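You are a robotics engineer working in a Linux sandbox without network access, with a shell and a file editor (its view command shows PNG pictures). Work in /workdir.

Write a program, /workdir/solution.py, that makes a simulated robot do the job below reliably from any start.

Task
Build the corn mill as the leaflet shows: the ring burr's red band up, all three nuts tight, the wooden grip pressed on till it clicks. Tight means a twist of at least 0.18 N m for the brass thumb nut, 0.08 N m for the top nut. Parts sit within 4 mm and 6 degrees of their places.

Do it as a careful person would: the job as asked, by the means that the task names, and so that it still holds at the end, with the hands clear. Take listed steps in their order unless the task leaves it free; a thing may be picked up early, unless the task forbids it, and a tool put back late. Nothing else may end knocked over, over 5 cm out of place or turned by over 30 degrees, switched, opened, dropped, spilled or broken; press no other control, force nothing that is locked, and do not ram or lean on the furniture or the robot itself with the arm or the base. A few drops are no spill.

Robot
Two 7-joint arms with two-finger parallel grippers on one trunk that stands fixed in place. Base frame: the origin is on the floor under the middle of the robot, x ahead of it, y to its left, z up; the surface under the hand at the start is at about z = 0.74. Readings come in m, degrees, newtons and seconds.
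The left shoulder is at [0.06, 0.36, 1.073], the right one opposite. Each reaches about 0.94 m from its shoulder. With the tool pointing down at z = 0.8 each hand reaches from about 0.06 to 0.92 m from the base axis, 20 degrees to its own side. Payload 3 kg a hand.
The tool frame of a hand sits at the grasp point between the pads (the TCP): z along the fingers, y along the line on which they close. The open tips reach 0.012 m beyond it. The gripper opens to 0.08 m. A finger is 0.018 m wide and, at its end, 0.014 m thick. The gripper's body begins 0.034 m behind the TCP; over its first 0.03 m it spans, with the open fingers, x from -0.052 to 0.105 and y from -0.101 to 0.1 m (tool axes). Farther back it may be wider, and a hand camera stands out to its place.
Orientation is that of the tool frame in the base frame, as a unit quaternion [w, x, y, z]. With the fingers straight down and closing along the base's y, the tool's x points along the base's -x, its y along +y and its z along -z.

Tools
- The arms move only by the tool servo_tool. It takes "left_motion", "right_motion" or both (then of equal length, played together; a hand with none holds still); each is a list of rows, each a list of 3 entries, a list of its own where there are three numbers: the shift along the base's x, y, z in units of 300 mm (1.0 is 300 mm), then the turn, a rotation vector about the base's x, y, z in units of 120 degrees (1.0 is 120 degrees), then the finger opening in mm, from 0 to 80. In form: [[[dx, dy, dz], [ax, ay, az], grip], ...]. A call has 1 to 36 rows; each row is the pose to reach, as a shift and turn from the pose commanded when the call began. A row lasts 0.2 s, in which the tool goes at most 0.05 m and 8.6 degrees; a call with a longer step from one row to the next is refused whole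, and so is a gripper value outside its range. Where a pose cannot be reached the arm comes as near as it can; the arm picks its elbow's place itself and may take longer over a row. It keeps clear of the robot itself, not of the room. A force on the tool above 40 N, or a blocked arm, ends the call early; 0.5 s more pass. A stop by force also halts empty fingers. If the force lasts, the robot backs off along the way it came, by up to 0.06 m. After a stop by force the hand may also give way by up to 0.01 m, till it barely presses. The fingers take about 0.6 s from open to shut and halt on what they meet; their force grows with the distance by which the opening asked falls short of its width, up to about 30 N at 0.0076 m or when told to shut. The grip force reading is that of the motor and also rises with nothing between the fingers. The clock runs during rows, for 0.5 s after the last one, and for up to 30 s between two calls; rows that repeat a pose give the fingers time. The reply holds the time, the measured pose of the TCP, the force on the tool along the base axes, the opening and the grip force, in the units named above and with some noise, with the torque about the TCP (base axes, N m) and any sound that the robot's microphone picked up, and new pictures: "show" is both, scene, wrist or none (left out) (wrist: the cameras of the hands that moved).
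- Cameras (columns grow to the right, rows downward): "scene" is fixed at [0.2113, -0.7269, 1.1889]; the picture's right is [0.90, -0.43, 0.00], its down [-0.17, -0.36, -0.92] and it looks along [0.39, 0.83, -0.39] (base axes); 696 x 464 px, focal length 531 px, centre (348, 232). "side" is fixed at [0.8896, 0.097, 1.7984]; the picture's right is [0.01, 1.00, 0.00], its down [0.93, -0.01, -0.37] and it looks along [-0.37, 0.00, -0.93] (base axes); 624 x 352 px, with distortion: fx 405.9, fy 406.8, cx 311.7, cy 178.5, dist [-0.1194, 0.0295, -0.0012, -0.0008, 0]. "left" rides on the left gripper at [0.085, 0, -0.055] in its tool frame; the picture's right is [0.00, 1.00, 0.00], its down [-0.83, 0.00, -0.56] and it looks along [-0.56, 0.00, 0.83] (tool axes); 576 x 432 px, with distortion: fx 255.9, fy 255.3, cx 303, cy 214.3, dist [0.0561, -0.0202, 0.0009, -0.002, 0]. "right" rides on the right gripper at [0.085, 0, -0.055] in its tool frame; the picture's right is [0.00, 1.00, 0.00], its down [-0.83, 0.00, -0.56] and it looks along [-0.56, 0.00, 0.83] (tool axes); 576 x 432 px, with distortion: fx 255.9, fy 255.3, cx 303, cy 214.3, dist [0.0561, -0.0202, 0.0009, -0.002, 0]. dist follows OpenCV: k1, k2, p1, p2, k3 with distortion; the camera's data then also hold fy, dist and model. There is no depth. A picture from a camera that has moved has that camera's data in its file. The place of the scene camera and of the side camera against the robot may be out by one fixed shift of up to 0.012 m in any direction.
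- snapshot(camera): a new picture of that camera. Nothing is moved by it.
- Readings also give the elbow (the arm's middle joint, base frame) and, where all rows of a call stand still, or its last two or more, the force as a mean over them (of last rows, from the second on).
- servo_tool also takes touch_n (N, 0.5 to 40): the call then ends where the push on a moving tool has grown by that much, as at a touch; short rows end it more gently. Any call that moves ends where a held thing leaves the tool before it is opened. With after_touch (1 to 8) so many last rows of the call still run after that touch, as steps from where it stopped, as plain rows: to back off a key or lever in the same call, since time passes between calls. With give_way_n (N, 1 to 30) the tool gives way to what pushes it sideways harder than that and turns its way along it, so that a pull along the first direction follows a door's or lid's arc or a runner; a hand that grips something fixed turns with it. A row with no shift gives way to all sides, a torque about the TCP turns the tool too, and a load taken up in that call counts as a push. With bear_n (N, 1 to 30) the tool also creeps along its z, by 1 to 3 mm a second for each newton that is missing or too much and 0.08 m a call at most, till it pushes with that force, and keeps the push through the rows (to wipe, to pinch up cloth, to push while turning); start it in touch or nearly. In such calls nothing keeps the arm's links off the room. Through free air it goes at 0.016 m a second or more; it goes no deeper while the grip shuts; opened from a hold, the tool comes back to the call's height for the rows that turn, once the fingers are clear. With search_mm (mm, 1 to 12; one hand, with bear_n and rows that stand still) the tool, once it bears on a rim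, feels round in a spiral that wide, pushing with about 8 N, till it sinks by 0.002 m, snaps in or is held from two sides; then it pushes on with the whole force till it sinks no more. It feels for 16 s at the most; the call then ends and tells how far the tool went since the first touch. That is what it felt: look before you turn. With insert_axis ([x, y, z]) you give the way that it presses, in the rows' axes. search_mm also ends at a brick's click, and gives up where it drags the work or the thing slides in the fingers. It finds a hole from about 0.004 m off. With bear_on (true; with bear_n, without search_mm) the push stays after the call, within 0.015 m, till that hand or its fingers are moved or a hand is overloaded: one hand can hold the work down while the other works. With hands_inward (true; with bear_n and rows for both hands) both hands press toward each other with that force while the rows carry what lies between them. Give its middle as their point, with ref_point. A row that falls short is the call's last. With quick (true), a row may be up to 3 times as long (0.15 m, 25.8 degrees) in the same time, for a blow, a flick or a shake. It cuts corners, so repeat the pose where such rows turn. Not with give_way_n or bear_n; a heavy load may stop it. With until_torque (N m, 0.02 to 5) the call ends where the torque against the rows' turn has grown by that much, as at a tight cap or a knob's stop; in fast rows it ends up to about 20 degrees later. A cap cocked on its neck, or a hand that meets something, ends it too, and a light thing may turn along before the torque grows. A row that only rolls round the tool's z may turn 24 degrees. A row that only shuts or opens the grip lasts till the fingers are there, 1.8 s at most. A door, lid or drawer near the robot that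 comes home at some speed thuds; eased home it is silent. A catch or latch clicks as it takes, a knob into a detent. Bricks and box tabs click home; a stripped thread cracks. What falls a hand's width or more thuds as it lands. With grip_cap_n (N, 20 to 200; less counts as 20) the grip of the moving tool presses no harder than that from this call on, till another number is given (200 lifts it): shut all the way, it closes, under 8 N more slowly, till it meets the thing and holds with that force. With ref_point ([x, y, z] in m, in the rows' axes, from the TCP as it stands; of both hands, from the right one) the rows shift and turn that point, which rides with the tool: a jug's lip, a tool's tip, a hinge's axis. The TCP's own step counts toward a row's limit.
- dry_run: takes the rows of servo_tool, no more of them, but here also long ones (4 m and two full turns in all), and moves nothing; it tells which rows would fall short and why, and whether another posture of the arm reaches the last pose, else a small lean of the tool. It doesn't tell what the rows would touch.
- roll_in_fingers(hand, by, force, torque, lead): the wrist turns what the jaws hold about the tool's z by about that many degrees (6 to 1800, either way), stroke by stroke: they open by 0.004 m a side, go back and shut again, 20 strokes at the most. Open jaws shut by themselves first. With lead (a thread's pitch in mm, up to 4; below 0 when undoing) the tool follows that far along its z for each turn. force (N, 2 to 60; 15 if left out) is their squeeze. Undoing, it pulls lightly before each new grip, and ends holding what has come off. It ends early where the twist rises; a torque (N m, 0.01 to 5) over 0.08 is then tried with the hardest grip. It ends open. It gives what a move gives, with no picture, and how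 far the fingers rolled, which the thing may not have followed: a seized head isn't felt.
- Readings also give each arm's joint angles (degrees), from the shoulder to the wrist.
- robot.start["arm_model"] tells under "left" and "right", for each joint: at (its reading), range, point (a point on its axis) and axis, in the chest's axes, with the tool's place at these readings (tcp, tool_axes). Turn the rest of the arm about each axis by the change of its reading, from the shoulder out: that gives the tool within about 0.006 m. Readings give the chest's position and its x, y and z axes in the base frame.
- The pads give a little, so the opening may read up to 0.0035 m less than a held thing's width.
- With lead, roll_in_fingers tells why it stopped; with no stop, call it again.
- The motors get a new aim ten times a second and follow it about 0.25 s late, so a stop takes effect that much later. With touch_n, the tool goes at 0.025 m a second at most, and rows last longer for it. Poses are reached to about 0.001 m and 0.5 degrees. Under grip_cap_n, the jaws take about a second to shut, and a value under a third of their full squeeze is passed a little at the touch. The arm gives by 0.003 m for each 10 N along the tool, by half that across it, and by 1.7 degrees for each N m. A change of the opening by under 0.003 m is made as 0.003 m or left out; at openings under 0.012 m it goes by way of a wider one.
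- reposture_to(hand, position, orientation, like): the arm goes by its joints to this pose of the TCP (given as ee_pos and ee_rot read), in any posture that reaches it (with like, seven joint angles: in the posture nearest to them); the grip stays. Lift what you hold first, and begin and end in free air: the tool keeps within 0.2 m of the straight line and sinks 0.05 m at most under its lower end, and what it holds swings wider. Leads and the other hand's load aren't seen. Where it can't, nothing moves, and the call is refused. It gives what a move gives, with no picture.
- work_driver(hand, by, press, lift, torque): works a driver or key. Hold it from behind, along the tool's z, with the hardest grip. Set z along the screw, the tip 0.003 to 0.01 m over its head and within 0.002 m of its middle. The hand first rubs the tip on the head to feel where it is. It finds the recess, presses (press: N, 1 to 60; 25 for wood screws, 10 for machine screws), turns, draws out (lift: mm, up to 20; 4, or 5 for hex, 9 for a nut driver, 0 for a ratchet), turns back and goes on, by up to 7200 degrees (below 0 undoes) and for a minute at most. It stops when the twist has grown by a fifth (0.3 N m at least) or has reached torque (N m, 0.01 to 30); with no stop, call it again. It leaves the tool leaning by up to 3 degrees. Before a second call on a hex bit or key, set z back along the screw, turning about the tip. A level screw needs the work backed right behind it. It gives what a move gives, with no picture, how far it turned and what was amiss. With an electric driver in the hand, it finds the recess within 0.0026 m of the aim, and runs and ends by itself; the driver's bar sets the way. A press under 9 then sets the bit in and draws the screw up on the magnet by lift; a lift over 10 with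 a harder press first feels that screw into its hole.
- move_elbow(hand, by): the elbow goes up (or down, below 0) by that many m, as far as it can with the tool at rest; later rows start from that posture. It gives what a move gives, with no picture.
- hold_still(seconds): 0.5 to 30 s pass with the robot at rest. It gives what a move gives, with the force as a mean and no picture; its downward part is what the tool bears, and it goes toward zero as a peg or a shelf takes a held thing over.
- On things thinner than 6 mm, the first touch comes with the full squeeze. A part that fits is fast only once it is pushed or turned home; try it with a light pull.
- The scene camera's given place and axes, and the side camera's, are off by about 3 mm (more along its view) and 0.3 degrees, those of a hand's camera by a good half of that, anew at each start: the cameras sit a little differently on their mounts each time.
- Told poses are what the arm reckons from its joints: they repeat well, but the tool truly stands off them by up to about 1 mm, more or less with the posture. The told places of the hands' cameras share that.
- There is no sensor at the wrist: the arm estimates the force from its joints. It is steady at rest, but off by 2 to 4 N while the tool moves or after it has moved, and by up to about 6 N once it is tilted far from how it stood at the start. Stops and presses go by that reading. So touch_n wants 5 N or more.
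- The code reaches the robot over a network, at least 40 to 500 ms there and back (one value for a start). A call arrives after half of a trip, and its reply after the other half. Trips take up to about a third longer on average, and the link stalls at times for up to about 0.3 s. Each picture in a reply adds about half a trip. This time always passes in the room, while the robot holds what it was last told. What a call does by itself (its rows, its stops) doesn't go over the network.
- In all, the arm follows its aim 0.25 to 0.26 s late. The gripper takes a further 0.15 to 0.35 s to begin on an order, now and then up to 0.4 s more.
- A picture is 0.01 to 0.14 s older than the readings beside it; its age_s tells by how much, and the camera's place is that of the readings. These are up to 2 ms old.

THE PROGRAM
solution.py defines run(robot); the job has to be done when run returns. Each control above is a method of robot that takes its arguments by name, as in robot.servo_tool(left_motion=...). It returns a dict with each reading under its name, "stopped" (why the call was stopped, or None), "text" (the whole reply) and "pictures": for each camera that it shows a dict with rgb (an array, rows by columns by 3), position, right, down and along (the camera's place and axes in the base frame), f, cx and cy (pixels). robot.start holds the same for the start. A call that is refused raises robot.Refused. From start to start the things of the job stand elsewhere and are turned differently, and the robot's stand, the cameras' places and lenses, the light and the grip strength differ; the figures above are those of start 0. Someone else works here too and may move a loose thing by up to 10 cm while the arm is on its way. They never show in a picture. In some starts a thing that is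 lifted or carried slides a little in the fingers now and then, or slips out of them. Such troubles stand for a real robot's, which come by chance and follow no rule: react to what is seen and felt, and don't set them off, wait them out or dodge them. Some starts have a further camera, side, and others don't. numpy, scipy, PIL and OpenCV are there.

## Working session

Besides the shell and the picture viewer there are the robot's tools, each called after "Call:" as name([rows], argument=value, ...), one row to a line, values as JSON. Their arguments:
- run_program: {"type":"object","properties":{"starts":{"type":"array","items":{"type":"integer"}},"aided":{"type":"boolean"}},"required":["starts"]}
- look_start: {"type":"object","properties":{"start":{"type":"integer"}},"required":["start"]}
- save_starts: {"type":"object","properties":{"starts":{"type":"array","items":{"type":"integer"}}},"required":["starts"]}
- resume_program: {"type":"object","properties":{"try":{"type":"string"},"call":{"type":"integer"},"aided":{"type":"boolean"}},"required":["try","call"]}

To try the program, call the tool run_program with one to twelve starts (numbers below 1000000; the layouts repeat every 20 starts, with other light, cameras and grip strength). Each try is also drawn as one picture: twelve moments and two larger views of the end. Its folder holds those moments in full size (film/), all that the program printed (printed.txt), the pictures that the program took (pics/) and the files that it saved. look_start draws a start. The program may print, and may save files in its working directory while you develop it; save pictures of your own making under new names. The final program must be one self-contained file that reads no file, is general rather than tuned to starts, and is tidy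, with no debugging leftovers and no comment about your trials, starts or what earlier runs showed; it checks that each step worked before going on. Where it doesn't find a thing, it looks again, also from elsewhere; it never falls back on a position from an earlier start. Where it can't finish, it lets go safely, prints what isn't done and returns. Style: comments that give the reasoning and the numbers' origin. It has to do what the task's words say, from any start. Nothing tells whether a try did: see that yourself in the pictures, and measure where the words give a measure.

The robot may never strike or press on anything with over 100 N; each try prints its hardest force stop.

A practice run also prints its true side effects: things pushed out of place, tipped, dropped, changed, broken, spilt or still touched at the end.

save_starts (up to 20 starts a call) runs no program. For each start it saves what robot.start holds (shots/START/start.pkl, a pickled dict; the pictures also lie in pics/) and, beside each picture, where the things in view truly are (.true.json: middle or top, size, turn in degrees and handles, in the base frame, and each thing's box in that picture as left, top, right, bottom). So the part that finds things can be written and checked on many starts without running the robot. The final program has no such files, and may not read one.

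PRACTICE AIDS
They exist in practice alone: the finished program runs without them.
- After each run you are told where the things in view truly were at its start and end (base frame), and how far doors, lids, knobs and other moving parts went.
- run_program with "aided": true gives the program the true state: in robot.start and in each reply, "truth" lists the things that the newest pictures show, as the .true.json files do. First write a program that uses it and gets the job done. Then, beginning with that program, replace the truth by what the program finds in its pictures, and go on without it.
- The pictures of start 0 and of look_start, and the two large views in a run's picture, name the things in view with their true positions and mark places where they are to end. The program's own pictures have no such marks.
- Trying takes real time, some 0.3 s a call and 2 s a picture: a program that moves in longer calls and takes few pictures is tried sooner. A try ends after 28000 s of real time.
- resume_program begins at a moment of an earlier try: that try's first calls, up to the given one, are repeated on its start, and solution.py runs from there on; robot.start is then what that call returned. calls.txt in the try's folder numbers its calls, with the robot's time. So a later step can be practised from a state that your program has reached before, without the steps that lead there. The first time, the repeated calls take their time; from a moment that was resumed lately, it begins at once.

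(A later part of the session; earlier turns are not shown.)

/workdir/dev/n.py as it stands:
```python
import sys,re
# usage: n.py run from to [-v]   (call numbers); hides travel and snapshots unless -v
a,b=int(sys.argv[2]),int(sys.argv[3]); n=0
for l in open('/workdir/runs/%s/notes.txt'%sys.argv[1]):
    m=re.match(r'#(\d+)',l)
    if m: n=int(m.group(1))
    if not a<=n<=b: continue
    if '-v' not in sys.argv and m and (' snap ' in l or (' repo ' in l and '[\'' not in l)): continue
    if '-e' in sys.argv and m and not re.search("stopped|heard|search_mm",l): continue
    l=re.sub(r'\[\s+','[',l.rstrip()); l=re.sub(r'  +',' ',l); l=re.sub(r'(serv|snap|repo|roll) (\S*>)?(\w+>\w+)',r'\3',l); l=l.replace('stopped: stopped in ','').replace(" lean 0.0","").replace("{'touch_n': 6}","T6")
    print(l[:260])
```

Call:
resume_program(try="030_start352", call=77, aided=true)

```text
start 352: the program ran to its end; ended at 723 s after 272 calls; force stops 0; side effects: none; picture: runs/033_start352/film.png
truly, at the start (base frame, m): mill body middle [0.501, -0.036, 0.82], turned -91.0 degrees; meal drawer middle [0.391, 0.174, 0.758], turned 159.0 degrees; spindle middle [0.582, 0.152, 0.818], turned -71.0 degrees; cone burr middle [0.666, -0.131, 0.754], turned -53.0 degrees; ring burr middle [0.634, 0.296, 0.754], turned 62.0 degrees; copper hopper middle [0.411, 0.373, 0.765], turned 141.0 degrees; bridge middle [0.588, -0.421, 0.746], turned -159.0 degrees; spacer middle [0.565, 0.087, 0.75], turned -96.0 degrees; crank middle [0.666, -0.281, 0.751], turned -92.0 degrees; brass thumb nut middle [0.373, 0.069, 0.747], turned -74.0 degrees; brass thumb nut middle [0.356, -0.284, 0.747], turned -163.0 degrees; top nut middle [0.385, -0.237, 0.75], turned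 87.0 degrees; wooden grip middle [0.676, -0.193, 0.756], turned 69.0 degrees; peg block middle [0.582, 0.152, 0.75], turned -71.0 degrees
truly, at the end (base frame, m): mill body middle [0.501, -0.036, 0.82], turned -91.0 degrees; meal drawer middle [0.498, -0.037, 0.772], turned -91.0 degrees; spindle middle [0.523, -0.037, 0.862], turned 148.0 degrees; cone burr middle [0.666, -0.131, 0.754], turned -53.0 degrees; ring burr middle [0.634, 0.296, 0.754], turned 62.0 degrees; copper hopper middle [0.411, 0.373, 0.765], turned 141.0 degrees; bridge middle [0.588, -0.421, 0.746], turned -159.0 degrees; spacer middle [0.576, 0.059, 0.75], turned -68.0 degrees; crank middle [0.666, -0.281, 0.751], turned -92.0 degrees; brass thumb nut middle [0.373, 0.069, 0.747], turned -74.0 degrees; brass thumb nut middle [0.356, -0.284, 0.747], turned -163.0 degrees; top nut middle [0.385, -0.237, 0.75], turned 87.0 degrees; wooden grip middle [0.676, -0.193, 0.756], turned 69.0 degrees
#196 Trouble: the spacer isn't where it was.
#311 Trouble: the spindle doesn't go back into its stand.
#347 The mill is built.
```

```bash
cd /workdir; grep -n "PLAN\|PRINT\|examine\|STEP\|stopped" runs/033_start352/notes.txt | cut -c1-200; python dev/n.py 033_start352 275 330 | grep -v "confirm" | cut -c1-200
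```

```text
1:==== STEP 4 fit the spindle at call 77 cpu 1
35:      examine [523.8  95.9 748.0] spindle LOST [-95.5  45.1  -0.4] yaw -15.6 lean 0.0 ERR[44.9 14.1  6.0]!! dyaw 2.8 truetilt 92 trueyaw 131.0 fell True ['0.22/430', '0.17/435', '0.17/280', '0.23/4
51:      examine [670.6  46.6 748.0] spindle LOST [-95.5  45.1  -0.4] yaw -15.6 lean 0.0 ERR[44.9 14.1  6.0]!! dyaw 2.8 truetilt 92 trueyaw 131.0 fell True ['0.20/442', '0.19/345', '0.08/280', '0.19/5
64:      examine [654.4 242.0 748.0] spindle LOST [-95.5  45.1  -0.4] yaw -15.6 lean 0.0 ERR[44.9 14.1  6.0]!! dyaw 2.8 truetilt 92 trueyaw 131.0 fell True ['0.10/594', '0.10/419', '0.17/445', '0.15/3
81:      examine [483.3 343.8 748.0] spindle LOST [-95.5  45.1  -0.4] yaw -15.6 lean 0.0 ERR[44.9 14.1  6.0]!! dyaw 2.8 truetilt 92 trueyaw 131.0 fell True ['0.17/336', '0.17/368', '0.11/362', '0.13/3
108:      examine [528.2  95.0 748.0] spindle [-166.4   97.0   13.0] yaw 46.0 lean 94.2 ERR[  1.2   0.1 -57.3]!! dyaw 4.4 truetilt 92 trueyaw 131.0 fell True ['0.20/228', '0.14/286', '0.24/250', '0.28
109:  PLAN spacer right hold 1 cost 7.8
115:PRINT Trouble: the spacer isn't where it was.
117:  PLAN spindle left hold 1 cost 3.1
175:      examine [658.5  80.8 748.0] spindle [-108.9  176.8    9.1] yaw 68.6 lean 92.4 ERR[ -1.5   0.1 -59.1]!! dyaw 9.0 truetilt 92 trueyaw 89.0 fell True ['0.17/480', '0.19/506', '0.23/468', '0.19/
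176:  PLAN spindle left hold 1 cost 7.1
195:#269 t584 serv stack>fetch>set_aside>put_down>lower>sink>advance l p[-193.8   62.9   60.0] yaw 140 lean 72 F[-1.3 -1.4  1.2] w8.3 {'touch_n': 6} ['stopped in row 17 (left hand): TOUCH']
197:#271 t585 serv stack>fetch>set_aside>put_down>lower>sink>advance l p[-194.3   62.8   59.9] yaw 140 lean 72 F[-2.0 -2.2  1.1] w8.3 {'touch_n': 6} ['stopped in row 3 (left hand): TOUCH']
200:#274 t605 serv stack>fetch>set_aside>put_down>lower>sink>advance l p[-193.4   64.5   60.0] yaw 140 lean 72 F[-1.7 -2.2  2.9] w8.3 {'touch_n': 6} ['stopped in row 3 (left hand): TOUCH']
202:#276 t607 serv stack>fetch>set_aside>put_down>lower>sink>advance l p[-193.7   64.3   59.8] yaw 140 lean 72 F[-2.4 -2.9  1.9] w8.3 {'touch_n': 6} ['stopped in row 3 (left hand): TOUCH']
205:#279 t626 serv stack>fetch>set_aside>put_down>lower>sink>advance l p[-194.2   65.5   59.7] yaw 140 lean 72 F[-3.6 -2.0  2.0] w8.3 {'touch_n': 6} ['stopped in row 2 (left hand): TOUCH']
207:#281 t628 serv stack>fetch>set_aside>put_down>lower>sink>advance l p[-194.2   65.7   59.8] yaw 140 lean 72 F[-3.4 -2.6  1.4] w8.3 {'touch_n': 6} ['stopped in row 3 (left hand): TOUCH']
210:#284 t630 serv stack>fetch>set_aside>put_down>lower>sink>advance l p[-193.7   64.7   60.0] yaw 140 lean 72 F[-2.1 -2.3  1.4] w8.3 {'touch_n': 6} ['stopped in row 3 (left hand): TOUCH']
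212:#286 t632 serv stack>fetch>set_aside>put_down>lower>sink>advance l p[-193.5   65.1   60.1] yaw 140 lean 72 F[-2.5 -0.8  1.8] w8.3 {'touch_n': 6} ['stopped in row 3 (left hand): TOUCH']
215:#289 t635 serv stack>fetch>set_aside>put_down>lower>sink>advance l p[-194.7   64.7   60.0] yaw 140 lean 72 F[-2.4 -0.5  0.5] w8.3 {'touch_n': 6} ['stopped in row 3 (left hand): TOUCH']
217:#291 t637 serv stack>fetch>set_aside>put_down>lower>sink>advance l p[-195.1   64.7   59.9] yaw 140 lean 72 F[-2.8 -1.4  0.8] w8.3 {'touch_n': 6} ['stopped in row 3 (left hand): TOUCH']
220:#294 t640 serv stack>fetch>set_aside>put_down>lower>sink>advance l p[-194.6   61.9   59.9] yaw 140 lean 72 F[-3.8 -2.0  0.6] w8.3 {'touch_n': 6} ['stopped in row 3 (left hand): TOUCH']
222:#296 t642 serv stack>fetch>set_aside>put_down>lower>sink>advance l p[-195.1   61.8   59.7] yaw 140 lean 72 F[-3.7 -2.4  1.3] w8.3 {'touch_n': 6} ['stopped in row 3 (left hand): TOUCH']
225:#299 t644 serv stack>fetch>set_aside>put_down>lower>sink>advance l p[-193.4   61.6   59.9] yaw 140 lean 72 F[-2.6 -2.1  1.6] w8.3 {'touch_n': 6} ['stopped in row 3 (left hand): TOUCH']
227:#301 t646 serv stack>fetch>set_aside>put_down>lower>sink>advance l p[-193.4   61.5   59.9] yaw 140 lean 71 F[-2.6 -2.0  1.4] w8.3 {'touch_n': 6} ['stopped in row 2 (left hand): TOUCH']
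230:#304 t649 serv stack>fetch>set_aside>put_down>lower>sink>advance l p[-191.6   62.6   59.9] yaw 140 lean 72 F[-3.3 -2.1  1.0] w8.3 {'touch_n': 6} ['stopped in row 3 (left hand): TOUCH']
232:#306 t651 serv stack>fetch>set_aside>put_down>lower>sink>advance l p[-191.0   61.9   60.0] yaw 140 lean 72 F[-2.2 -2.3  0.5] w8.3 {'touch_n': 6} ['stopped in row 3 (left hand): TOUCH']
235:#309 t653 serv stack>fetch>set_aside>put_down>lower>sink>advance l p[-191.6   63.8   59.9] yaw 140 lean 72 F[-2.1 -2.3  1.3] w8.3 {'touch_n': 6} ['stopped in row 3 (left hand): TOUCH']
237:#311 t655 serv stack>fetch>set_aside>put_down>lower>sink>advance l p[-191.8   64.1   60.0] yaw 140 lean 72 F[-2.9 -1.7  1.0] w8.3 {'touch_n': 6} ['stopped in row 3 (left hand): TOUCH']
238:PRINT Trouble: the spindle doesn't go back into its stand.
245:#316 t672 serv recover>recover>put_down>lower>sink>advance l p[-197.5   64.8   45.0] yaw 140 lean 72 F[-1.7 -3.0  0.7] w8.3 {'touch_n': 6} ['stopped in row 21 (left hand): TOUCH']
247:#318 t674 serv recover>recover>put_down>lower>sink>advance l p[-197.5   65.4   44.9] yaw 140 lean 72 F[-0.9 -2.9  1.0] w8.3 {'touch_n': 6} ['stopped in row 2 (left hand): TOUCH']
253:  PLAN spindle right hold 0 cost 0.3
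279:#343 t714 serv stack>thread>lower>sink>advance r p[ -0.5   0.0 166.1] yaw 150 lean 0 F[ 1.0 -0.7  2.1] w7.3 {'touch_n': 6} ['stopped in row 7 (right hand): TOUCH']
286:PRINT The mill is built.
#275 t605 sink>advance l p[-193.5 64.2 60.9] yaw 140 lean 72 F[-1.5 -2.4 1.2] w8.3
#276 t607 sink>advance l p[-193.7 64.3 59.8] yaw 140 lean 72 F[-2.4 -2.9 1.9] w8.3 T6 ['stopped in row 3 (left hand): TOUCH']
#277 t624 put_down>lower l p[-194.2 65.5 59.6] yaw 140 lean 72 F[-4.7 -3.8 7.2] w8.3 {'bear_n': 9, 'search_mm': 4} ['the left tool went since the first touch: [0.0011, 0.0005, 0.0]']
#278 t625 unload>nudge l p[-194.0 65.5 59.7] yaw 140 lean 72 F[-3.9 -3.1 2.1] w8.3
#279 t626 sink>advance l p[-194.2 65.5 59.7] yaw 140 lean 72 F[-3.6 -2.0 2.0] w8.3 T6 ['stopped in row 2 (left hand): TOUCH']
#280 t626 sink>advance l p[-194.3 65.4 60.6] yaw 140 lean 72 F[-3.6 -2.0 1.1] w8.3
#281 t628 sink>advance l p[-194.2 65.7 59.8] yaw 140 lean 72 F[-3.4 -2.6 1.4] w8.3 T6 ['stopped in row 3 (left hand): TOUCH']
#282 t628 put_down>lower l p[-194.1 65.5 61.7] yaw 140 lean 72 F[-3.0 -1.5 0.0] w8.3
#283 t629 put_down>lower l p[-193.9 64.5 62.0] yaw 140 lean 72 F[-2.3 -1.6 -0.2] w8.3 {'touch_n': 12}
#284 t630 sink>advance l p[-193.7 64.7 60.0] yaw 140 lean 72 F[-2.1 -2.3 1.4] w8.3 T6 ['stopped in row 3 (left hand): TOUCH']
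#285 t631 sink>advance l p[-193.7 64.8 60.7] yaw 140 lean 72 F[-1.7 -1.7 0.5] w8.3
#286 t632 sink>advance l p[-193.5 65.1 60.1] yaw 140 lean 72 F[-2.5 -0.8 1.8] w8.3 T6 ['stopped in row 3 (left hand): TOUCH']
#287 t633 put_down>lower l p[-193.6 65.1 62.0] yaw 140 lean 71 F[-1.4 -1.1 0.4] w8.3
#288 t634 put_down>lower l p[-194.6 64.5 61.6] yaw 140 lean 72 F[-1.7 -0.2 0.0] w8.3 {'touch_n': 12}
#289 t635 sink>advance l p[-194.7 64.7 60.0] yaw 140 lean 72 F[-2.4 -0.5 0.5] w8.3 T6 ['stopped in row 3 (left hand): TOUCH']
#290 t636 sink>advance l p[-194.9 64.5 61.2] yaw 140 lean 71 F[-3.0 -1.1 -0.8] w8.3
#291 t637 sink>advance l p[-195.1 64.7 59.9] yaw 140 lean 72 F[-2.8 -1.4 0.8] w8.3 T6 ['stopped in row 3 (left hand): TOUCH']
#292 t638 put_down>lower l p[-194.9 64.7 61.9] yaw 140 lean 71 F[-3.0 -2.3 -0.6] w8.3
#293 t638 put_down>lower l p[-194.7 61.6 61.7] yaw 140 lean 72 F[-3.2 -0.8 -0.5] w8.3 {'touch_n': 12}
#294 t640 sink>advance l p[-194.6 61.9 59.9] yaw 140 lean 72 F[-3.8 -2.0 0.6] w8.3 T6 ['stopped in row 3 (left hand): TOUCH']
#295 t640 sink>advance l p[-194.5 61.8 60.7] yaw 140 lean 72 F[-3.9 -2.0 -0.7] w8.3
#296 t642 sink>advance l p[-195.1 61.8 59.7] yaw 140 lean 72 F[-3.7 -2.4 1.3] w8.3 T6 ['stopped in row 3 (left hand): TOUCH']
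#297 t642 put_down>lower l p[-195.1 61.8 61.7] yaw 140 lean 72 F[-3.1 -1.9 -0.1] w8.3
#298 t643 put_down>lower l p[-193.5 61.5 61.5] yaw 140 lean 71 F[-2.0 -2.1 1.1] w8.3 {'touch_n': 12}
#299 t644 sink>advance l p[-193.4 61.6 59.9] yaw 140 lean 72 F[-2.6 -2.1 1.6] w8.3 T6 ['stopped in row 3 (left hand): TOUCH']
#300 t645 sink>advance l p[-193.4 61.3 61.6] yaw 140 lean 71 F[-2.9 -2.8 0.6] w8.3
#301 t646 sink>advance l p[-193.4 61.5 59.9] yaw 140 lean 71 F[-2.6 -2.0 1.4] w8.3 T6 ['stopped in row 2 (left hand): TOUCH']
#302 t647 put_down>lower l p[-193.6 61.6 61.9] yaw 140 lean 71 F[-2.8 -2.4 -0.3] w8.3
#303 t648 put_down>lower l p[-191.3 62.1 61.5] yaw 140 lean 72 F[-3.9 -2.3 -0.5] w8.3 {'touch_n': 12}
#304 t649 sink>advance l p[-191.6 62.6 59.9] yaw 140 lean 72 F[-3.3 -2.1 1.0] w8.3 T6 ['stopped in row 3 (left hand): TOUCH']
#305 t650 sink>advance l p[-191.2 61.4 60.8] yaw 140 lean 72 F[-3.3 -2.4 -0.3] w8.3
#306 t651 sink>advance l p[-191.0 61.9 60.0] yaw 140 lean 72 F[-2.2 -2.3 0.5] w8.3 T6 ['stopped in row 3 (left hand): TOUCH']
#307 t651 put_down>lower l p[-191.1 62.0 62.0] yaw 140 lean 72 F[-2.2 -2.4 -1.0] w8.3
#308 t652 put_down>lower l p[-191.9 63.7 61.7] yaw 140 lean 72 F[-2.5 -2.2 -0.4] w8.3 {'touch_n': 12}
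#309 t653 sink>advance l p[-191.6 63.8 59.9] yaw 140 lean 72 F[-2.1 -2.3 1.3] w8.3 T6 ['stopped in row 3 (left hand): TOUCH']
#310 t654 sink>advance l p[-191.7 63.9 60.6] yaw 140 lean 72 F[-2.2 -2.9 0.3] w8.3
#311 t655 sink>advance l p[-191.8 64.1 60.0] yaw 140 lean 72 F[-2.9 -1.7 1.0] w8.3 T6 ['stopped in row 3 (left hand): TOUCH']
PRINT Trouble: the spindle doesn't go back into its stand.
#312 t664 recover>recover l p[-191.6 63.9 251.9] yaw 140 lean 72 F[-2.6 -3.3 0.7] w8.3 {'touch_n': 15}
 measure_load spindle [-187.3 58.6 65.9] yaw -39.2 lean 0.1 ERR[-1.5 1.2 2.3] dyaw 1.2 trueyaw 139.0 sup 0.58/224 0.46/236 0.46/218 0.69/192 (0.6s)
#316 t672 sink>advance l p[-197.5 64.8 45.0] yaw 140 lean 72 F[-1.7 -3.0 0.7] w8.3 T6 ['stopped in row 21 (left hand): TOUCH']
#317 t673 sink>advance l p[-197.5 64.6 46.0] yaw 140 lean 72 F[-2.1 -2.9 -0.2] w8.3
#318 t674 sink>advance l p[-197.5 65.4 44.9] yaw 140 lean 72 F[-0.9 -2.9 1.0] w8.3 T6 ['stopped in row 2 (left hand): TOUCH']
#319 t676 let_go>set_grip l p[-197.4 65.4 44.9] yaw 140 lean 72 F[-1.3 -3.0 0.3] w46.2
#320 t677 recover>put_down l p[-197.6 64.5 104.6] yaw 140 lean 72 F[-2.3 -3.1 0.9] w46.2
 measure_pin spindle [-191.5 60.0 5.6] yaw -39.5 lean 0.4 ERR[-0.9 -0.0 -0.0] dyaw 0.9 trueyaw 139.0 sup 0.62/186 (0.0s)
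 PLAN spindle right hold 0 cost 0.3
#323 t682 surround>set_grip r p[666.2 -216.3 409.7] yaw 46 lean 0 F[0.8 0.2 0.8] w51.5
 measure_pin spindle [-190.0 59.8 5.6] yaw 140.8 lean 0.3 ERR[0.6 -0.4 -0.0] dyaw 1.2 trueyaw 139.0 sup 0.63/140 (0.0s)
#330 t696 surround>advance r p[-190.1 60.5 148.8] yaw 141 lean 1 F[0.2 -0.4 1.5] w51.5 T6
```

```bash
cd /workdir; rm dev/last.txt; echo "drawer,spindle,cone burr,ring burr,hopper,bridge,thumb nut,spacer,crank,top nut,grip;3" > dev/slips.txt
```

```text
(no output)
```

Call:
run_program(starts=[360,361,362,363,364,365,366,367,368,369], aided=true)

```text
start 360: the program ran to its end; ended at 902 s after 369 calls; force stops 0; side effects: none; picture: runs/034_start360/film.png
truly, at the start (base frame, m): mill body middle [0.555, 0.115, 0.82], turned 174.0 degrees; meal drawer middle [0.473, 0.332, 0.758], turned -72.0 degrees; spindle middle [0.64, 0.309, 0.818], turned -86.0 degrees; cone burr middle [0.687, 0.221, 0.754], turned -90.0 degrees; ring burr middle [0.667, 0.418, 0.754], turned -93.0 degrees; copper hopper middle [0.506, 0.472, 0.765], turned 157.0 degrees; bridge middle [0.735, -0.196, 0.746], turned 172.0 degrees; spacer middle [0.716, -0.02, 0.75], turned 178.0 degrees; crank middle [0.677, -0.281, 0.751], turned -18.0 degrees; brass thumb nut middle [0.64, -0.114, 0.747], turned -38.0 degrees; brass thumb nut middle [0.403, 0.014, 0.747], turned -115.0 degrees; top nut middle [0.533, -0.339, 0.75], turned 128.0 degrees; wooden grip middle [0.514, -0.11, 0.756], turned -75.0 degrees; peg block middle [0.64, 0.309, 0.75], turned -86.0 degrees; mill leaflet middle [0.875, 0.091, 0.873], turned -89.0 degrees
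truly, at the end (base frame, m): mill body middle [0.555, 0.115, 0.82], turned 174.0 degrees; meal drawer middle [0.554, 0.118, 0.772], turned 174.0 degrees; spindle middle [0.68, 0.181, 0.746], turned 23.0 degrees; cone burr middle [0.69, 0.222, 0.754], turned -90.0 degrees; ring burr middle [0.667, 0.418, 0.754], turned -93.0 degrees; copper hopper middle [0.506, 0.472, 0.765], turned 157.0 degrees; bridge middle [0.735, -0.196, 0.746], turned 172.0 degrees; spacer middle [0.716, -0.02, 0.75], turned 178.0 degrees; crank middle [0.677, -0.281, 0.751], turned -18.0 degrees; brass thumb nut middle [0.64, -0.114, 0.747], turned -38.0 degrees; brass thumb nut middle [0.403, 0.014, 0.747], turned -115.0 degrees; top nut middle [0.533, -0.339, 0.75], turned 128.0 degrees; wooden grip middle [0.514, -0.11, 0.756], turned -75.0 degrees
#36 FORCED drawer from 103 mm, now [(0, 18)]
#37 Trouble: the drawer slipped out of the fingers.
#97 FORCED spindle from 90 mm, now [(92, 6)]
#98 Trouble: the spindle slipped out of the fingers.
#130 Trouble: no hand gets at the spindle.
#160 Trouble: no hand gets at the spindle.
#231 Trouble: no hand gets at the spindle.
#271 Trouble: no hand gets at the spindle.
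#301 Trouble: no hand gets at the spindle.
#334 Trouble: no hand gets at the spindle.
#367 Trouble: no hand gets at the spindle.
#367 Stopped, as no hand gets at the spindle. Not done: fit the spindle, fit the cone burr, fit the ring burr, fit the hopper, fit the bridge, put a thumb nut on, tighten that thumb nut, put a thumb nut on, tighten that thumb nut, fit the spacer, fit the crank, put the top nut on, tighten the top nut, point the crank along the bridge, put the grip on, press the grip home.

start 361: the program ran to its end; ended at 1590 s after 635 calls; force stops 0; side effects: none; picture: runs/034_start361/film.png
truly, at the start (base frame, m): mill body middle [0.458, 0.007, 0.82], turned -91.0 degrees; meal drawer middle [0.293, 0.251, 0.758], turned 83.0 degrees; spindle middle [0.486, 0.219, 0.818], turned -90.0 degrees; cone burr middle [0.424, 0.468, 0.754], turned 38.0 degrees; ring burr middle [0.581, 0.278, 0.754], turned 139.0 degrees; copper hopper middle [0.293, 0.437, 0.765], turned 152.0 degrees; bridge middle [0.529, -0.229, 0.746], turned 9.0 degrees; spacer middle [0.53, 0.142, 0.75], turned -107.0 degrees; crank middle [0.296, 0.033, 0.751], turned 138.0 degrees; brass thumb nut middle [0.315, -0.11, 0.747], turned -178.0 degrees; brass thumb nut middle [0.309, 0.127, 0.747], turned 132.0 degrees; top nut middle [0.609, -0.16, 0.75], turned 163.0 degrees; wooden grip middle [0.404, -0.208, 0.756], turned -22.0 degrees; peg block middle [0.486, 0.219, 0.75], turned -90.0 degrees; mill leaflet middle [0.764, 0.002, 0.873], turned -85.0 degrees
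truly, at the end (base frame, m): mill body middle [0.458, 0.007, 0.82], turned -91.0 degrees; meal drawer middle [0.456, 0.007, 0.772], turned -91.0 degrees; spindle middle [0.481, 0.007, 0.862], turned -91.0 degrees; cone burr middle [0.481, 0.007, 0.823], turned 16.0 degrees; ring burr middle [0.481, 0.006, 0.821], turned 92.0 degrees; copper hopper middle [0.481, 0.006, 0.852], turned 87.0 degrees; bridge middle [0.48, 0.007, 0.884], turned 88.0 degrees; spacer middle [0.481, 0.007, 0.9], turned -113.0 degrees; crank middle [0.48, -0.032, 0.919], turned -91.0 degrees; brass thumb nut middle [0.479, -0.058, 0.897], turned 111.0 degrees; brass thumb nut middle [0.482, 0.07, 0.897], turned 5.0 degrees; top nut middle [0.679, -0.225, 0.75], turned 163.0 degrees; wooden grip middle [0.404, -0.208, 0.756], turned -22.0 degrees
#58 FORCED drawer from 127 mm, now [(0, 18)]
#59 Trouble: the drawer slipped out of the fingers.
#152 FORCED cone burr from 140 mm, now [(0, 14)]
#153 Trouble: the cone burr slipped out of the fingers.
#412 Trouble: the spacer isn't where it was.
#484 FORCED top nut from 115 mm, now [(180, 10)]
#485 Trouble: the top nut slipped out of the fingers.
#527 Trouble: there is no room beside the top nut.
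#532 Trouble: there is no room beside the top nut.
#537 Trouble: there is no room beside the top nut.
#542 Trouble: there is no room beside the top nut.
#593 Trouble: there is no room beside the top nut.
#598 Trouble: there is no room beside the top nut.
#632 Trouble: no hand gets at the top nut.
#632 Stopped, as no hand gets at the top nut. Not done: put the top nut on, tighten the top nut, point the crank along the bridge, put the grip on, press the grip home.

start 362: the program ran to its end; ended at 941 s after 418 calls; force stops 0; side effects: none; picture: runs/034_start362/film.png
truly, at the start (base frame, m): mill body middle [0.406, -0.009, 0.82], turned -91.0 degrees; meal drawer middle [0.339, 0.179, 0.758], turned -71.0 degrees; spindle middle [0.496, 0.136, 0.818], turned -97.0 degrees; cone burr middle [0.504, 0.263, 0.754], turned 67.0 degrees; ring burr middle [0.56, 0.339, 0.754], turned -98.0 degrees; copper hopper middle [0.379, 0.322, 0.765], turned 179.0 degrees; bridge middle [0.57, -0.27, 0.746], turned -148.0 degrees; spacer middle [0.231, -0.155, 0.75], turned -178.0 degrees; crank middle [0.392, -0.173, 0.751], turned -179.0 degrees; brass thumb nut middle [0.454, -0.264, 0.747], turned 28.0 degrees; brass thumb nut middle [0.242, -0.05, 0.747], turned -37.0 degrees; top nut middle [0.283, -0.285, 0.75], turned 64.0 degrees; wooden grip middle [0.385, -0.237, 0.756], turned 137.0 degrees; peg block middle [0.496, 0.136, 0.75], turned -97.0 degrees; mill leaflet middle [0.715, 0.036, 0.873], turned -108.0 degrees
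truly, at the end (base frame, m): mill body middle [0.406, -0.009, 0.82], turned -91.0 degrees; meal drawer middle [0.284, -0.017, 0.767], turned -97.0 degrees; spindle middle [0.496, 0.136, 0.818], turned -97.0 degrees; cone burr middle [0.504, 0.263, 0.754], turned 67.0 degrees; ring burr middle [0.56, 0.339, 0.754], turned -98.0 degrees; copper hopper middle [0.379, 0.322, 0.765], turned 179.0 degrees; bridge middle [0.57, -0.27, 0.746], turned -148.0 degrees; spacer middle [0.231, -0.155, 0.75], turned -178.0 degrees; crank middle [0.392, -0.173, 0.751], turned -179.0 degrees; brass thumb nut middle [0.454, -0.264, 0.747], turned 28.0 degrees; brass thumb nut middle [0.517, -0.201, 0.747], turned -8.0 degrees; top nut middle [0.283, -0.285, 0.75], turned 64.0 degrees; wooden grip middle [0.385, -0.237, 0.756], turned 137.0 degrees
#63 Trouble: the drawer slipped out of the fingers.
#93 Trouble: the drawer isn't where it was.
#147 Trouble: the drawer is nowhere to be seen.
#201 Trouble: the drawer is nowhere to be seen.
#255 Trouble: the drawer is nowhere to be seen.
#309 Trouble: the drawer is nowhere to be seen.
#363 Trouble: the drawer is nowhere to be seen.
#417 Trouble: the drawer is nowhere to be seen.
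#417 Stopped, as the drawer is nowhere to be seen. Not done: put the drawer in, push the drawer home, put the peg block back, fit the spindle, fit the cone burr, fit the ring burr, fit the hopper, fit the bridge, put a thumb nut on, tighten that thumb nut, put a thumb nut on, tighten that thumb nut, fit the spacer, fit the crank, put the top nut on, tighten the top nut, point the crank along the bridge, put the grip on, press the grip home.

start 363: the program ran to its end; ended at 2100 s after 1162 calls; force stops 0; side effects: none; picture: runs/034_start363/film.png
truly, at the start (base frame, m): mill body middle [0.552, -0.12, 0.82], turned 84.0 degrees; meal drawer middle [0.448, 0.108, 0.758], turned -67.0 degrees; spindle middle [0.667, 0.102, 0.818], turned -72.0 degrees; cone burr middle [0.708, 0.009, 0.754], turned -158.0 degrees; ring burr middle [0.655, 0.249, 0.754], turned 133.0 degrees; copper hopper middle [0.483, 0.283, 0.765], turned 157.0 degrees; bridge middle [0.783, -0.329, 0.746], turned -168.0 degrees; spacer middle [0.684, -0.087, 0.75], turned -171.0 degrees; crank middle [0.63, -0.458, 0.751], turned 119.0 degrees; brass thumb nut middle [0.377, -0.086, 0.747], turned 60.0 degrees; brass thumb nut middle [0.407, -0.256, 0.747], turned -71.0 degrees; top nut middle [0.325, -0.025, 0.75], turned 67.0 degrees; wooden grip middle [0.394, -0.404, 0.756], turned 1.0 degrees; peg block middle [0.667, 0.102, 0.75], turned -72.0 degrees
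truly, at the end (base frame, m): mill body middle [0.552, -0.12, 0.82], turned 83.0 degrees; meal drawer middle [0.554, -0.121, 0.772], turned 83.0 degrees; spindle middle [0.529, -0.118, 0.862], turned 13.0 degrees; cone burr middle [0.53, -0.118, 0.823], turned 69.0 degrees; ring burr middle [0.529, -0.117, 0.821], turned -84.0 degrees; copper hopper middle [0.529, -0.116, 0.852], turned -146.0 degrees; bridge middle [0.53, -0.119, 0.884], turned 83.0 degrees; spacer middle [0.53, -0.118, 0.9], turned 134.0 degrees; crank middle [0.535, -0.079, 0.919], turned 83.0 degrees; brass thumb nut middle [0.522, -0.181, 0.897], turned -116.0 degrees; brass thumb nut middle [0.537, -0.054, 0.897], turned 34.0 degrees; top nut middle [0.53, -0.118, 0.931], turned 77.0 degrees; wooden grip middle [0.539, -0.039, 0.933], turned -37.0 degrees
#58 FORCED drawer from 142 mm, now [(8, 24)]
#59 Trouble: the drawer slipped out of the fingers.
#96 Trouble: the drawer isn't where it was.
#118 Trouble: the drawer doesn't show in the fingers as it should.
#182 FORCED spindle from 119 mm, now [(82, 16)]
#183 Trouble: the spindle slipped out of the fingers.
#235 Trouble: the spindle doesn't go back into its stand.
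#366 FORCED hopper from 119 mm, now [(0, 25)]
#367 Trouble: the hopper slipped out of the fingers.
#568 Trouble: the spacer isn't where it was.
#965 Trouble: the top nut doesn't get tight.
#1159 The mill is built.

start 364: the program ran to its end; ended at 1570 s after 795 calls; force stops 0; side effects: none; picture: runs/034_start364/film.png
truly, at the start (base frame, m): mill body middle [0.458, 0.06, 0.82], turned -95.0 degrees; meal drawer middle [0.343, 0.338, 0.758], turned 85.0 degrees; spindle middle [0.539, 0.212, 0.818], turned -85.0 degrees; cone burr middle [0.454, 0.342, 0.754], turned 160.0 degrees; ring burr middle [0.591, 0.431, 0.754], turned -126.0 degrees; copper hopper middle [0.376, 0.498, 0.765], turned 122.0 degrees; bridge middle [0.677, -0.204, 0.746], turned -71.0 degrees; spacer middle [0.567, -0.157, 0.75], turned -114.0 degrees; crank middle [0.449, -0.181, 0.751], turned 88.0 degrees; brass thumb nut middle [0.278, 0.017, 0.747], turned -8.0 degrees; brass thumb nut middle [0.275, 0.114, 0.747], turned -51.0 degrees; top nut middle [0.293, -0.182, 0.75], turned -19.0 degrees; wooden grip middle [0.575, -0.096, 0.756], turned -176.0 degrees; mill leaflet middle [0.745, 0.149, 0.873], turned -84.0 degrees; peg block middle [0.539, 0.212, 0.75], turned -85.0 degrees
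truly, at the end (base frame, m): mill body middle [0.458, 0.06, 0.82], turned -95.0 degrees; meal drawer middle [0.456, 0.06, 0.772], turned -95.0 degrees; spindle middle [0.481, 0.058, 0.862], turned -107.0 degrees; cone burr middle [0.481, 0.058, 0.823], turned 137.0 degrees; ring burr middle [0.481, 0.059, 0.821], turned -175.0 degrees; copper hopper middle [0.481, 0.059, 0.852], turned 58.0 degrees; bridge middle [0.48, 0.058, 0.884], turned -95.0 degrees; spacer middle [0.48, 0.057, 0.9], turned -124.0 degrees; crank middle [0.477, 0.018, 0.919], turned -96.0 degrees; brass thumb nut middle [0.476, -0.005, 0.897], turned -16.0 degrees; brass thumb nut middle [0.486, 0.122, 0.897], turned -174.0 degrees; top nut middle [0.48, 0.057, 0.931], turned 48.0 degrees; wooden grip middle [0.473, -0.022, 0.932], turned 164.0 degrees; roller middle [0.518, -0.74, 0.763], turned 0.0 degrees
#150 FORCED hopper from 140 mm, now [(0, 25)]
#151 Trouble: the hopper slipped out of the fingers.
#386 FORCED crank from 179 mm, now [(0, 11)]
#387 Trouble: the crank slipped out of the fingers.
#409 Trouble: the crank slipped out of the fingers.
#467 FORCED top nut from 212 mm, now [(0, 10)]
#468 Trouble: the top nut slipped out of the fingers.
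#793 The mill is built.

start 365: the program ran to its end; ended at 1901 s after 921 calls; force stops 1, the hardest at 40 N; side effects: none; picture: runs/034_start365/film.png
truly, at the start (base frame, m): mill body middle [0.412, 0.09, 0.82], turned -84.0 degrees; meal drawer middle [0.299, 0.245, 0.758], turned -92.0 degrees; spindle middle [0.472, 0.273, 0.818], turned -56.0 degrees; cone burr middle [0.56, 0.242, 0.754], turned -155.0 degrees; ring burr middle [0.418, 0.446, 0.754], turned -138.0 degrees; copper hopper middle [0.29, 0.432, 0.765], turned 96.0 degrees; bridge middle [0.568, 0.035, 0.746], turned -111.0 degrees; spacer middle [0.593, 0.177, 0.75], turned 83.0 degrees; crank middle [0.464, -0.076, 0.751], turned 97.0 degrees; brass thumb nut middle [0.264, 0.008, 0.747], turned -56.0 degrees; brass thumb nut middle [0.238, -0.083, 0.747], turned 141.0 degrees; top nut middle [0.365, -0.283, 0.75], turned -53.0 degrees; wooden grip middle [0.402, -0.193, 0.756], turned -77.0 degrees; peg block middle [0.472, 0.273, 0.75], turned -56.0 degrees; mill leaflet middle [0.736, 0.063, 0.873], turned -89.0 degrees
truly, at the end (base frame, m): mill body middle [0.411, 0.09, 0.82], turned -85.0 degrees; meal drawer middle [0.409, 0.09, 0.772], turned -85.0 degrees; spindle middle [0.434, 0.092, 0.862], turned -95.0 degrees; cone burr middle [0.434, 0.092, 0.823], turned 78.0 degrees; ring burr middle [0.433, 0.091, 0.821], turned -157.0 degrees; copper hopper middle [0.433, 0.09, 0.852], turned -165.0 degrees; bridge middle [0.433, 0.092, 0.884], turned -85.0 degrees; spacer middle [0.433, 0.092, 0.9], turned 76.0 degrees; crank middle [0.437, 0.053, 0.919], turned -85.0 degrees; brass thumb nut middle [0.428, 0.155, 0.897], turned -166.0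 degrees; brass thumb nut middle [0.44, 0.028, 0.897], turned 158.0 degrees; top nut middle [0.434, 0.092, 0.931], turned -134.0 degrees; wooden grip middle [0.44, 0.013, 0.933], turned -27.0 degrees; roller middle [0.518, -0.74, 0.763], turned 0.0 degrees
#37 FORCED drawer from 174 mm, now [(0, 18)]
#38 Trouble: the drawer slipped out of the fingers.
#150 Trouble: the ring burr slipped out of the fingers.
#217 FORCED hopper from 155 mm, now [(0, 25)]
#218 Trouble: the hopper slipped out of the fingers.
#309 FORCED bridge from 148 mm, now [(0, 6)]
#310 Trouble: the bridge slipped out of the fingers.
#472 Trouble: the spacer slipped out of the fingers.
#918 The mill is built.

start 366: the program ran to its end; ended at 1637 s after 831 calls; force stops 0; side effects: none; picture: runs/034_start366/film.png
truly, at the start (base frame, m): mill body middle [0.414, -0.063, 0.82], turned -88.0 degrees; meal drawer middle [0.302, 0.105, 0.758], turned -73.0 degrees; spindle middle [0.48, 0.124, 0.818], turned -79.0 degrees; cone burr middle [0.564, 0.021, 0.754], turned -174.0 degrees; ring burr middle [0.456, 0.213, 0.754], turned -105.0 degrees; copper hopper middle [0.328, 0.324, 0.765], turned -146.0 degrees; bridge middle [0.493, -0.219, 0.746], turned 8.0 degrees; spacer middle [0.236, -0.03, 0.75], turned -76.0 degrees; crank middle [0.538, -0.362, 0.751], turned 54.0 degrees; brass thumb nut middle [0.462, -0.413, 0.747], turned -109.0 degrees; brass thumb nut middle [0.28, -0.13, 0.747], turned 107.0 degrees; top nut middle [0.303, -0.322, 0.75], turned 100.0 degrees; wooden grip middle [0.31, -0.217, 0.756], turned -175.0 degrees; mill leaflet middle [0.766, -0.117, 0.873], turned -85.0 degrees; peg block middle [0.48, 0.124, 0.75], turned -79.0 degrees
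truly, at the end (base frame, m): mill body middle [0.413, -0.063, 0.82], turned -88.0 degrees; meal drawer middle [0.411, -0.064, 0.772], turned -88.0 degrees; spindle middle [0.436, -0.063, 0.862], turned -99.0 degrees; cone burr middle [0.436, -0.062, 0.823], turned 78.0 degrees; ring burr middle [0.436, -0.062, 0.821], turned -130.0 degrees; copper hopper middle [0.436, -0.063, 0.852], turned -57.0 degrees; bridge middle [0.435, -0.062, 0.884], turned -89.0 degrees; spacer middle [0.435, -0.063, 0.9], turned 157.0 degrees; crank middle [0.437, -0.103, 0.919], turned -88.0 degrees; brass thumb nut middle [0.434, 0.002, 0.897], turned -109.0 degrees; brass thumb nut middle [0.438, -0.126, 0.897], turned 43.0 degrees; top nut middle [0.435, -0.064, 0.931], turned 45.0 degrees; wooden grip middle [0.439, -0.143, 0.932], turned 173.0 degrees; mustard powder tin middle [0.338, 0.87, 0.749], turned -90.0 degrees
#145 FORCED ring burr from 182 mm, now [(0, 35)]
#146 Trouble: the ring burr slipped out of the fingers.
#239 FORCED hopper from 192 mm, now [(0, 25)]
#240 Trouble: the hopper slipped out of the fingers.
#296 Trouble: the bridge isn't where it was.
#315 FORCED bridge from 127 mm, now [(0, 6)]
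#316 Trouble: the bridge slipped out of the fingers.
#453 Trouble: the mill isn't where it was.
#829 The mill is built.

start 367: the program ran to its end; ended at 1730 s after 846 calls; force stops 0; side effects: none; picture: runs/034_start367/film.png
truly, at the start (base frame, m): mill body middle [0.494, 0.071, 0.82], turned 1.0 degrees; meal drawer middle [0.566, 0.345, 0.758], turned 90.0 degrees; spindle middle [0.461, 0.219, 0.818], turned -96.0 degrees; cone burr middle [0.632, 0.254, 0.754], turned -106.0 degrees; ring burr middle [0.683, 0.414, 0.754], turned 103.0 degrees; copper hopper middle [0.389, 0.402, 0.765], turned 144.0 degrees; bridge middle [0.632, -0.154, 0.746], turned -50.0 degrees; spacer middle [0.473, -0.385, 0.75], turned -130.0 degrees; crank middle [0.508, -0.249, 0.751], turned -97.0 degrees; brass thumb nut middle [0.331, -0.049, 0.747], turned -38.0 degrees; brass thumb nut middle [0.635, 0.068, 0.747], turned 164.0 degrees; top nut middle [0.499, -0.163, 0.75], turned -41.0 degrees; wooden grip middle [0.443, -0.057, 0.756], turned -1.0 degrees; peg block middle [0.461, 0.219, 0.75], turned -96.0 degrees
truly, at the end (base frame, m): mill body middle [0.494, 0.071, 0.82], turned 1.0 degrees; meal drawer middle [0.494, 0.069, 0.772], turned 1.0 degrees; spindle middle [0.494, 0.093, 0.862], turned -129.0 degrees; cone burr middle [0.494, 0.093, 0.823], turned 168.0 degrees; ring burr middle [0.493, 0.094, 0.821], turned 78.0 degrees; copper hopper middle [0.493, 0.093, 0.852], turned 7.0 degrees; bridge middle [0.494, 0.093, 0.884], turned 1.0 degrees; spacer middle [0.495, 0.092, 0.9], turned 156.0 degrees; crank middle [0.535, 0.094, 0.919], turned 2.0 degrees; brass thumb nut middle [0.557, 0.095, 0.897], turned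 58.0 degrees; brass thumb nut middle [0.429, 0.092, 0.897], turned -124.0 degrees; top nut middle [0.495, 0.092, 0.931], turned -83.0 degrees; wooden grip middle [0.574, 0.095, 0.932], turned 11.0 degrees
#43 Trouble: the drawer isn't where it was.
#351 FORCED spacer from 112 mm, now [(0, 10)]
#352 Trouble: the spacer slipped out of the fingers.
#418 FORCED crank from 121 mm, now [(0, 11)]
#419 Trouble: the crank slipped out of the fingers.
#762 FORCED grip from 155 mm, now [(0, 16)]
#763 Trouble: the grip slipped out of the fingers.
#844 The mill is built.

start 368: the program ran to its end; ended at 1845 s after 775 calls; force stops 0; side effects: none; picture: runs/034_start368/film.png
truly, at the start (base frame, m): mill body middle [0.421, -0.03, 0.82], turned -90.0 degrees; meal drawer middle [0.398, 0.16, 0.758], turned -148.0 degrees; spindle middle [0.54, 0.142, 0.818], turned -77.0 degrees; cone burr middle [0.576, 0.303, 0.754], turned -12.0 degrees; ring burr middle [0.646, 0.197, 0.754], turned -127.0 degrees; copper hopper middle [0.339, 0.347, 0.765], turned -45.0 degrees; bridge middle [0.361, -0.364, 0.746], turned -166.0 degrees; spacer middle [0.249, -0.163, 0.75], turned 112.0 degrees; crank middle [0.267, -0.035, 0.751], turned -41.0 degrees; brass thumb nut middle [0.345, -0.215, 0.747], turned 112.0 degrees; brass thumb nut middle [0.31, -0.278, 0.747], turned -167.0 degrees; top nut middle [0.446, -0.162, 0.75], turned -26.0 degrees; wooden grip middle [0.438, -0.235, 0.756], turned 88.0 degrees; peg block middle [0.54, 0.142, 0.75], turned -77.0 degrees; mill leaflet middle [0.689, -0.138, 0.873], turned -96.0 degrees
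truly, at the end (base frame, m): mill body middle [0.421, -0.03, 0.82], turned -90.0 degrees; meal drawer middle [0.418, -0.029, 0.772], turned -90.0 degrees; spindle middle [0.602, 0.002, 0.746], turned 173.0 degrees; cone burr middle [0.576, 0.303, 0.754], turned -12.0 degrees; ring burr middle [0.646, 0.197, 0.754], turned -127.0 degrees; copper hopper middle [0.339, 0.347, 0.765], turned -45.0 degrees; bridge middle [0.361, -0.364, 0.746], turned -166.0 degrees; spacer middle [0.249, -0.163, 0.75], turned 112.0 degrees; crank middle [0.522, -0.2, 0.751], turned -30.0 degrees; brass thumb nut middle [0.345, -0.215, 0.747], turned 112.0 degrees; brass thumb nut middle [0.31, -0.278, 0.747], turned -167.0 degrees; top nut middle [0.446, -0.162, 0.75], turned -26.0 degrees; wooden grip middle [0.438, -0.235, 0.756], turned 88.0 degrees
#104 FORCED spindle from 120 mm, now [(92, 6)]
#105 Trouble: the spindle slipped out of the fingers.
#159 Trouble: no hand gets at the spindle.
#194 Trouble: no hand gets at the spindle.
#231 Trouble: no hand gets at the spindle.
#345 Trouble: no hand gets at the spindle.
#460 Trouble: no hand gets at the spindle.
#742 Trouble: no hand gets at the spindle.
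#772 Trouble: no hand gets at the spindle.
#772 Stopped, as no hand gets at the spindle. Not done: fit the spindle, fit the cone burr, fit the ring burr, fit the hopper, fit the bridge, put a thumb nut on, tighten that thumb nut, put a thumb nut on, tighten that thumb nut, fit the spacer, fit the crank, put the top nut on, tighten the top nut, point the crank along the bridge, put the grip on, press the grip home.

start 369: the program ran to its end; ended at 2393 s after 1043 calls; force stops 0; side effects: none; picture: runs/034_start369/film.png
truly, at the start (base frame, m): mill body middle [0.47, 0.047, 0.82], turned 177.0 degrees; meal drawer middle [0.28, 0.145, 0.758], turned -28.0 degrees; spindle middle [0.419, 0.217, 0.818], turned -69.0 degrees; cone burr middle [0.412, 0.38, 0.754], turned 106.0 degrees; ring burr middle [0.594, 0.215, 0.754], turned 92.0 degrees; copper hopper middle [0.286, 0.385, 0.765], turned 136.0 degrees; bridge middle [0.47, -0.228, 0.746], turned 14.0 degrees; spacer middle [0.251, -0.141, 0.75], turned -58.0 degrees; crank middle [0.634, -0.247, 0.751], turned -104.0 degrees; brass thumb nut middle [0.561, -0.139, 0.747], turned 40.0 degrees; brass thumb nut middle [0.51, -0.105, 0.747], turned -56.0 degrees; top nut middle [0.371, -0.31, 0.75], turned 20.0 degrees; wooden grip middle [0.371, -0.409, 0.756], turned 28.0 degrees; mill leaflet middle [0.759, 0.042, 0.873], turned -91.0 degrees; peg block middle [0.419, 0.217, 0.75], turned -69.0 degrees
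truly, at the end (base frame, m): mill body middle [0.47, 0.047, 0.82], turned 177.0 degrees; meal drawer middle [0.47, 0.049, 0.772], turned 177.0 degrees; spindle middle [0.468, 0.025, 0.862], turned -59.0 degrees; cone burr middle [0.469, 0.025, 0.823], turned 47.0 degrees; ring burr middle [0.468, 0.024, 0.821], turned -10.0 degrees; copper hopper middle [0.469, 0.025, 0.852], turned 173.0 degrees; bridge middle [0.469, 0.025, 0.884], turned -4.0 degrees; spacer middle [0.468, 0.025, 0.9], turned -108.0 degrees; crank middle [0.429, 0.019, 0.919], turned -171.0 degrees; brass thumb nut middle [0.533, 0.021, 0.897], turned -56.0 degrees; brass thumb nut middle [0.405, 0.028, 0.897], turned -116.0 degrees; top nut middle [0.468, 0.025, 0.931], turned -78.0 degrees; wooden grip middle [0.389, 0.013, 0.932], turned 12.0 degrees
#124 FORCED spindle from 118 mm, now [(0, 78)]
#125 Trouble: the spindle slipped out of the fingers.
#204 FORCED ring burr from 207 mm, now [(180, 14)]
#205 Trouble: the ring burr slipped out of the fingers.
#333 Trouble: the hopper isn't where it was.
#813 FORCED grip from 246 mm, now [(88, 14)]
#814 Trouble: the grip slipped out of the fingers.
#914 Trouble: the grip isn't where it was.
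#924 Trouble: the grip isn't where it was.
#977 Trouble: the grip doesn't show on the mill.
#1041 The mill is built.
```

```bash
cd /workdir; python dev/n.py 034_start362 50 104 | cut -c1-220
```

```text
#50 t95 surround>advance r p[-182.3 -101.7 50.5] yaw -70 lean 15 F[0.8 0.0 0.8] w68.9 T6
 confirm drawer [-173.2 -125.3 0.0] yaw 20.8 ERR[1.0 0.1 0.0] dyaw 0.4 sup 0.63/666 (0.7s)
#53 t98 surround>advance r p[-181.9 -101.6 25.1] yaw -69 lean 15 F[0.1 -1.2 1.0] w68.9 T6
#54 t99 pinch>surround r p[-182.1 -101.4 22.6] yaw -69 lean 15 F[0.8 -0.7 0.4] w68.9
#55 t101 pinch>set_grip r p[-181.9 -101.3 22.5] yaw -69 lean 15 F[0.5 -0.8 0.5] w55.7
#58 t104 fetch>take r p[-182.6 -101.7 82.6] yaw -69 lean 15 F[0.2 -1.3 0.3] w55.7
 measure_mill mill body [428.3 -10.3 740.1] yaw -91.3 ERR[0.9 -0.1 0.1] dyaw -0.3 sup (1.0s)
 confirm spacer [151.2 -193.9 -0.1] yaw 91.3 ERR[2.0 -0.0 0.0] sup 0.67/86 (0.0s)
#63 t115 serv insert_drawer r p[-0.6 -139.1 54.0] yaw -90 lean 15 F[0.9 -0.2 1.2] w45.6 T6 ['stopped in row 9 (right hand): the held thing left the tool; the commanded pose is now the measured one']
PRINT Trouble: the drawer slipped out of the fingers.
STATE 63
#64 t117 recover>set_grip r p[-0.7 -139.1 53.9] yaw -90 lean 15 F[0.5 -0.3 0.9] w59.9
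#65 t124 recover>recover r p[-1.0 -139.4 230.3] yaw -90 lean 15 F[-0.7 -0.7 -1.0] w59.9 {'touch_n': 15}
#67 t129 view>set_grip r p[51.1 -111.1 320.8] yaw -134 lean 10 F[-0.1 -0.8 0.8] w79.8
#68 t132 view>advance r p[50.4 -111.1 261.6] yaw -134 lean 10 F[1.3 0.8 1.0] w79.8 T6
 search drawer LOST [-0.6 -165.4 -0.1] yaw 0.1 ERR[-7.4 11.6 4.0]!! dyaw 5.7 truetilt 12
 search took 3s
#75 t149 view>set_grip l p[-135.4 -37.5 330.7] yaw 91 lean 30 F[-0.1 -1.0 0.6] w80.1
#76 t152 view>advance l p[-136.2 -37.2 271.0] yaw 91 lean 30 F[-0.5 -0.5 0.5] w80.1 T6
 search drawer LOST [-0.6 -165.4 -0.1] yaw 0.1 ERR[-7.4 11.6 4.0]!! dyaw 5.7 truetilt 12
 search took 5s
#80 t162 view>set_grip l p[103.1 -51.4 320.8] yaw 1 lean 10 F[-0.6 -0.0 -0.2] w80.1
#81 t165 view>advance l p[102.6 -52.1 261.6] yaw 2 lean 10 F[0.2 -0.4 0.9] w80.1 T6
 search drawer LOST [-0.6 -165.4 -0.1] yaw 0.1 ERR[-7.4 11.6 4.0]!! dyaw 5.7 truetilt 12
 search took 2s
#85 t175 view>set_grip l p[-91.0 262.6 321.1] yaw -134 lean 10 F[1.2 -0.3 0.3] w80.1
#86 t178 view>advance l p[-90.4 263.6 260.7] yaw -134 lean 10 F[1.2 -0.5 1.9] w80.1 T6
 search drawer [40.2 -208.5 -0.1] yaw 87.2 ERR[33.5 -31.5 4.0]!! dyaw 92.8 truetilt 12
 search took 3s
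 PLAN drawer left hold 1 cost 2.6
#89 t186 surround>set_grip l p[-90.5 263.7 260.6] yaw -133 lean 10 F[0.9 -1.1 0.7] w68.9
 search drawer LOST [40.2 -208.5 -0.1] yaw 87.2 ERR[33.5 -31.5 4.0]!! dyaw 92.8 truetilt 12
 search took 2s
 confirm drawer LOST [40.2 -208.5 -0.1] yaw 87.2 ERR[33.5 -31.5 4.0]!! dyaw 92.8 truetilt 12 sup 0.35/525 0.18/603 0.31/228 0.10/373 (3.1s)
 confirm spacer [151.0 -192.1 -0.1] yaw 91.3 ERR[1.8 1.8 0.0] sup 0.71/75 (0.1s)
PRINT Trouble: the drawer isn't where it was.
STATE 93
#94 t202 recover>recover l p[15.4 -207.1 230.2] yaw -3 lean 15 F[0.6 1.2 -1.3] w68.9 {'touch_n': 15}
#96 t207 view>set_grip l p[40.7 -189.6 330.4] yaw 91 lean 30 F[1.3 -1.3 -0.6] w80.1
#97 t210 view>advance l p[40.8 -189.5 271.0] yaw 91 lean 30 F[-0.3 -1.6 -0.4] w80.1 T6
 search drawer LOST [40.2 -208.5 -0.1] yaw 87.2 ERR[33.5 -31.5 4.0]!! dyaw 92.8 truetilt 12
 search took 2s
#101 t219 view>set_grip l p[103.1 -51.9 321.0] yaw 1 lean 10 F[-0.5 -0.6 0.7] w80.1
#102 t222 view>advance l p[102.3 -50.8 261.5] yaw 1 lean 10 F[0.4 0.2 1.3] w80.1 T6
 search drawer LOST [40.2 -208.5 -0.1] yaw 87.2 ERR[33.5 -31.5 4.0]!! dyaw 92.8 truetilt 12
 search took 2s
```

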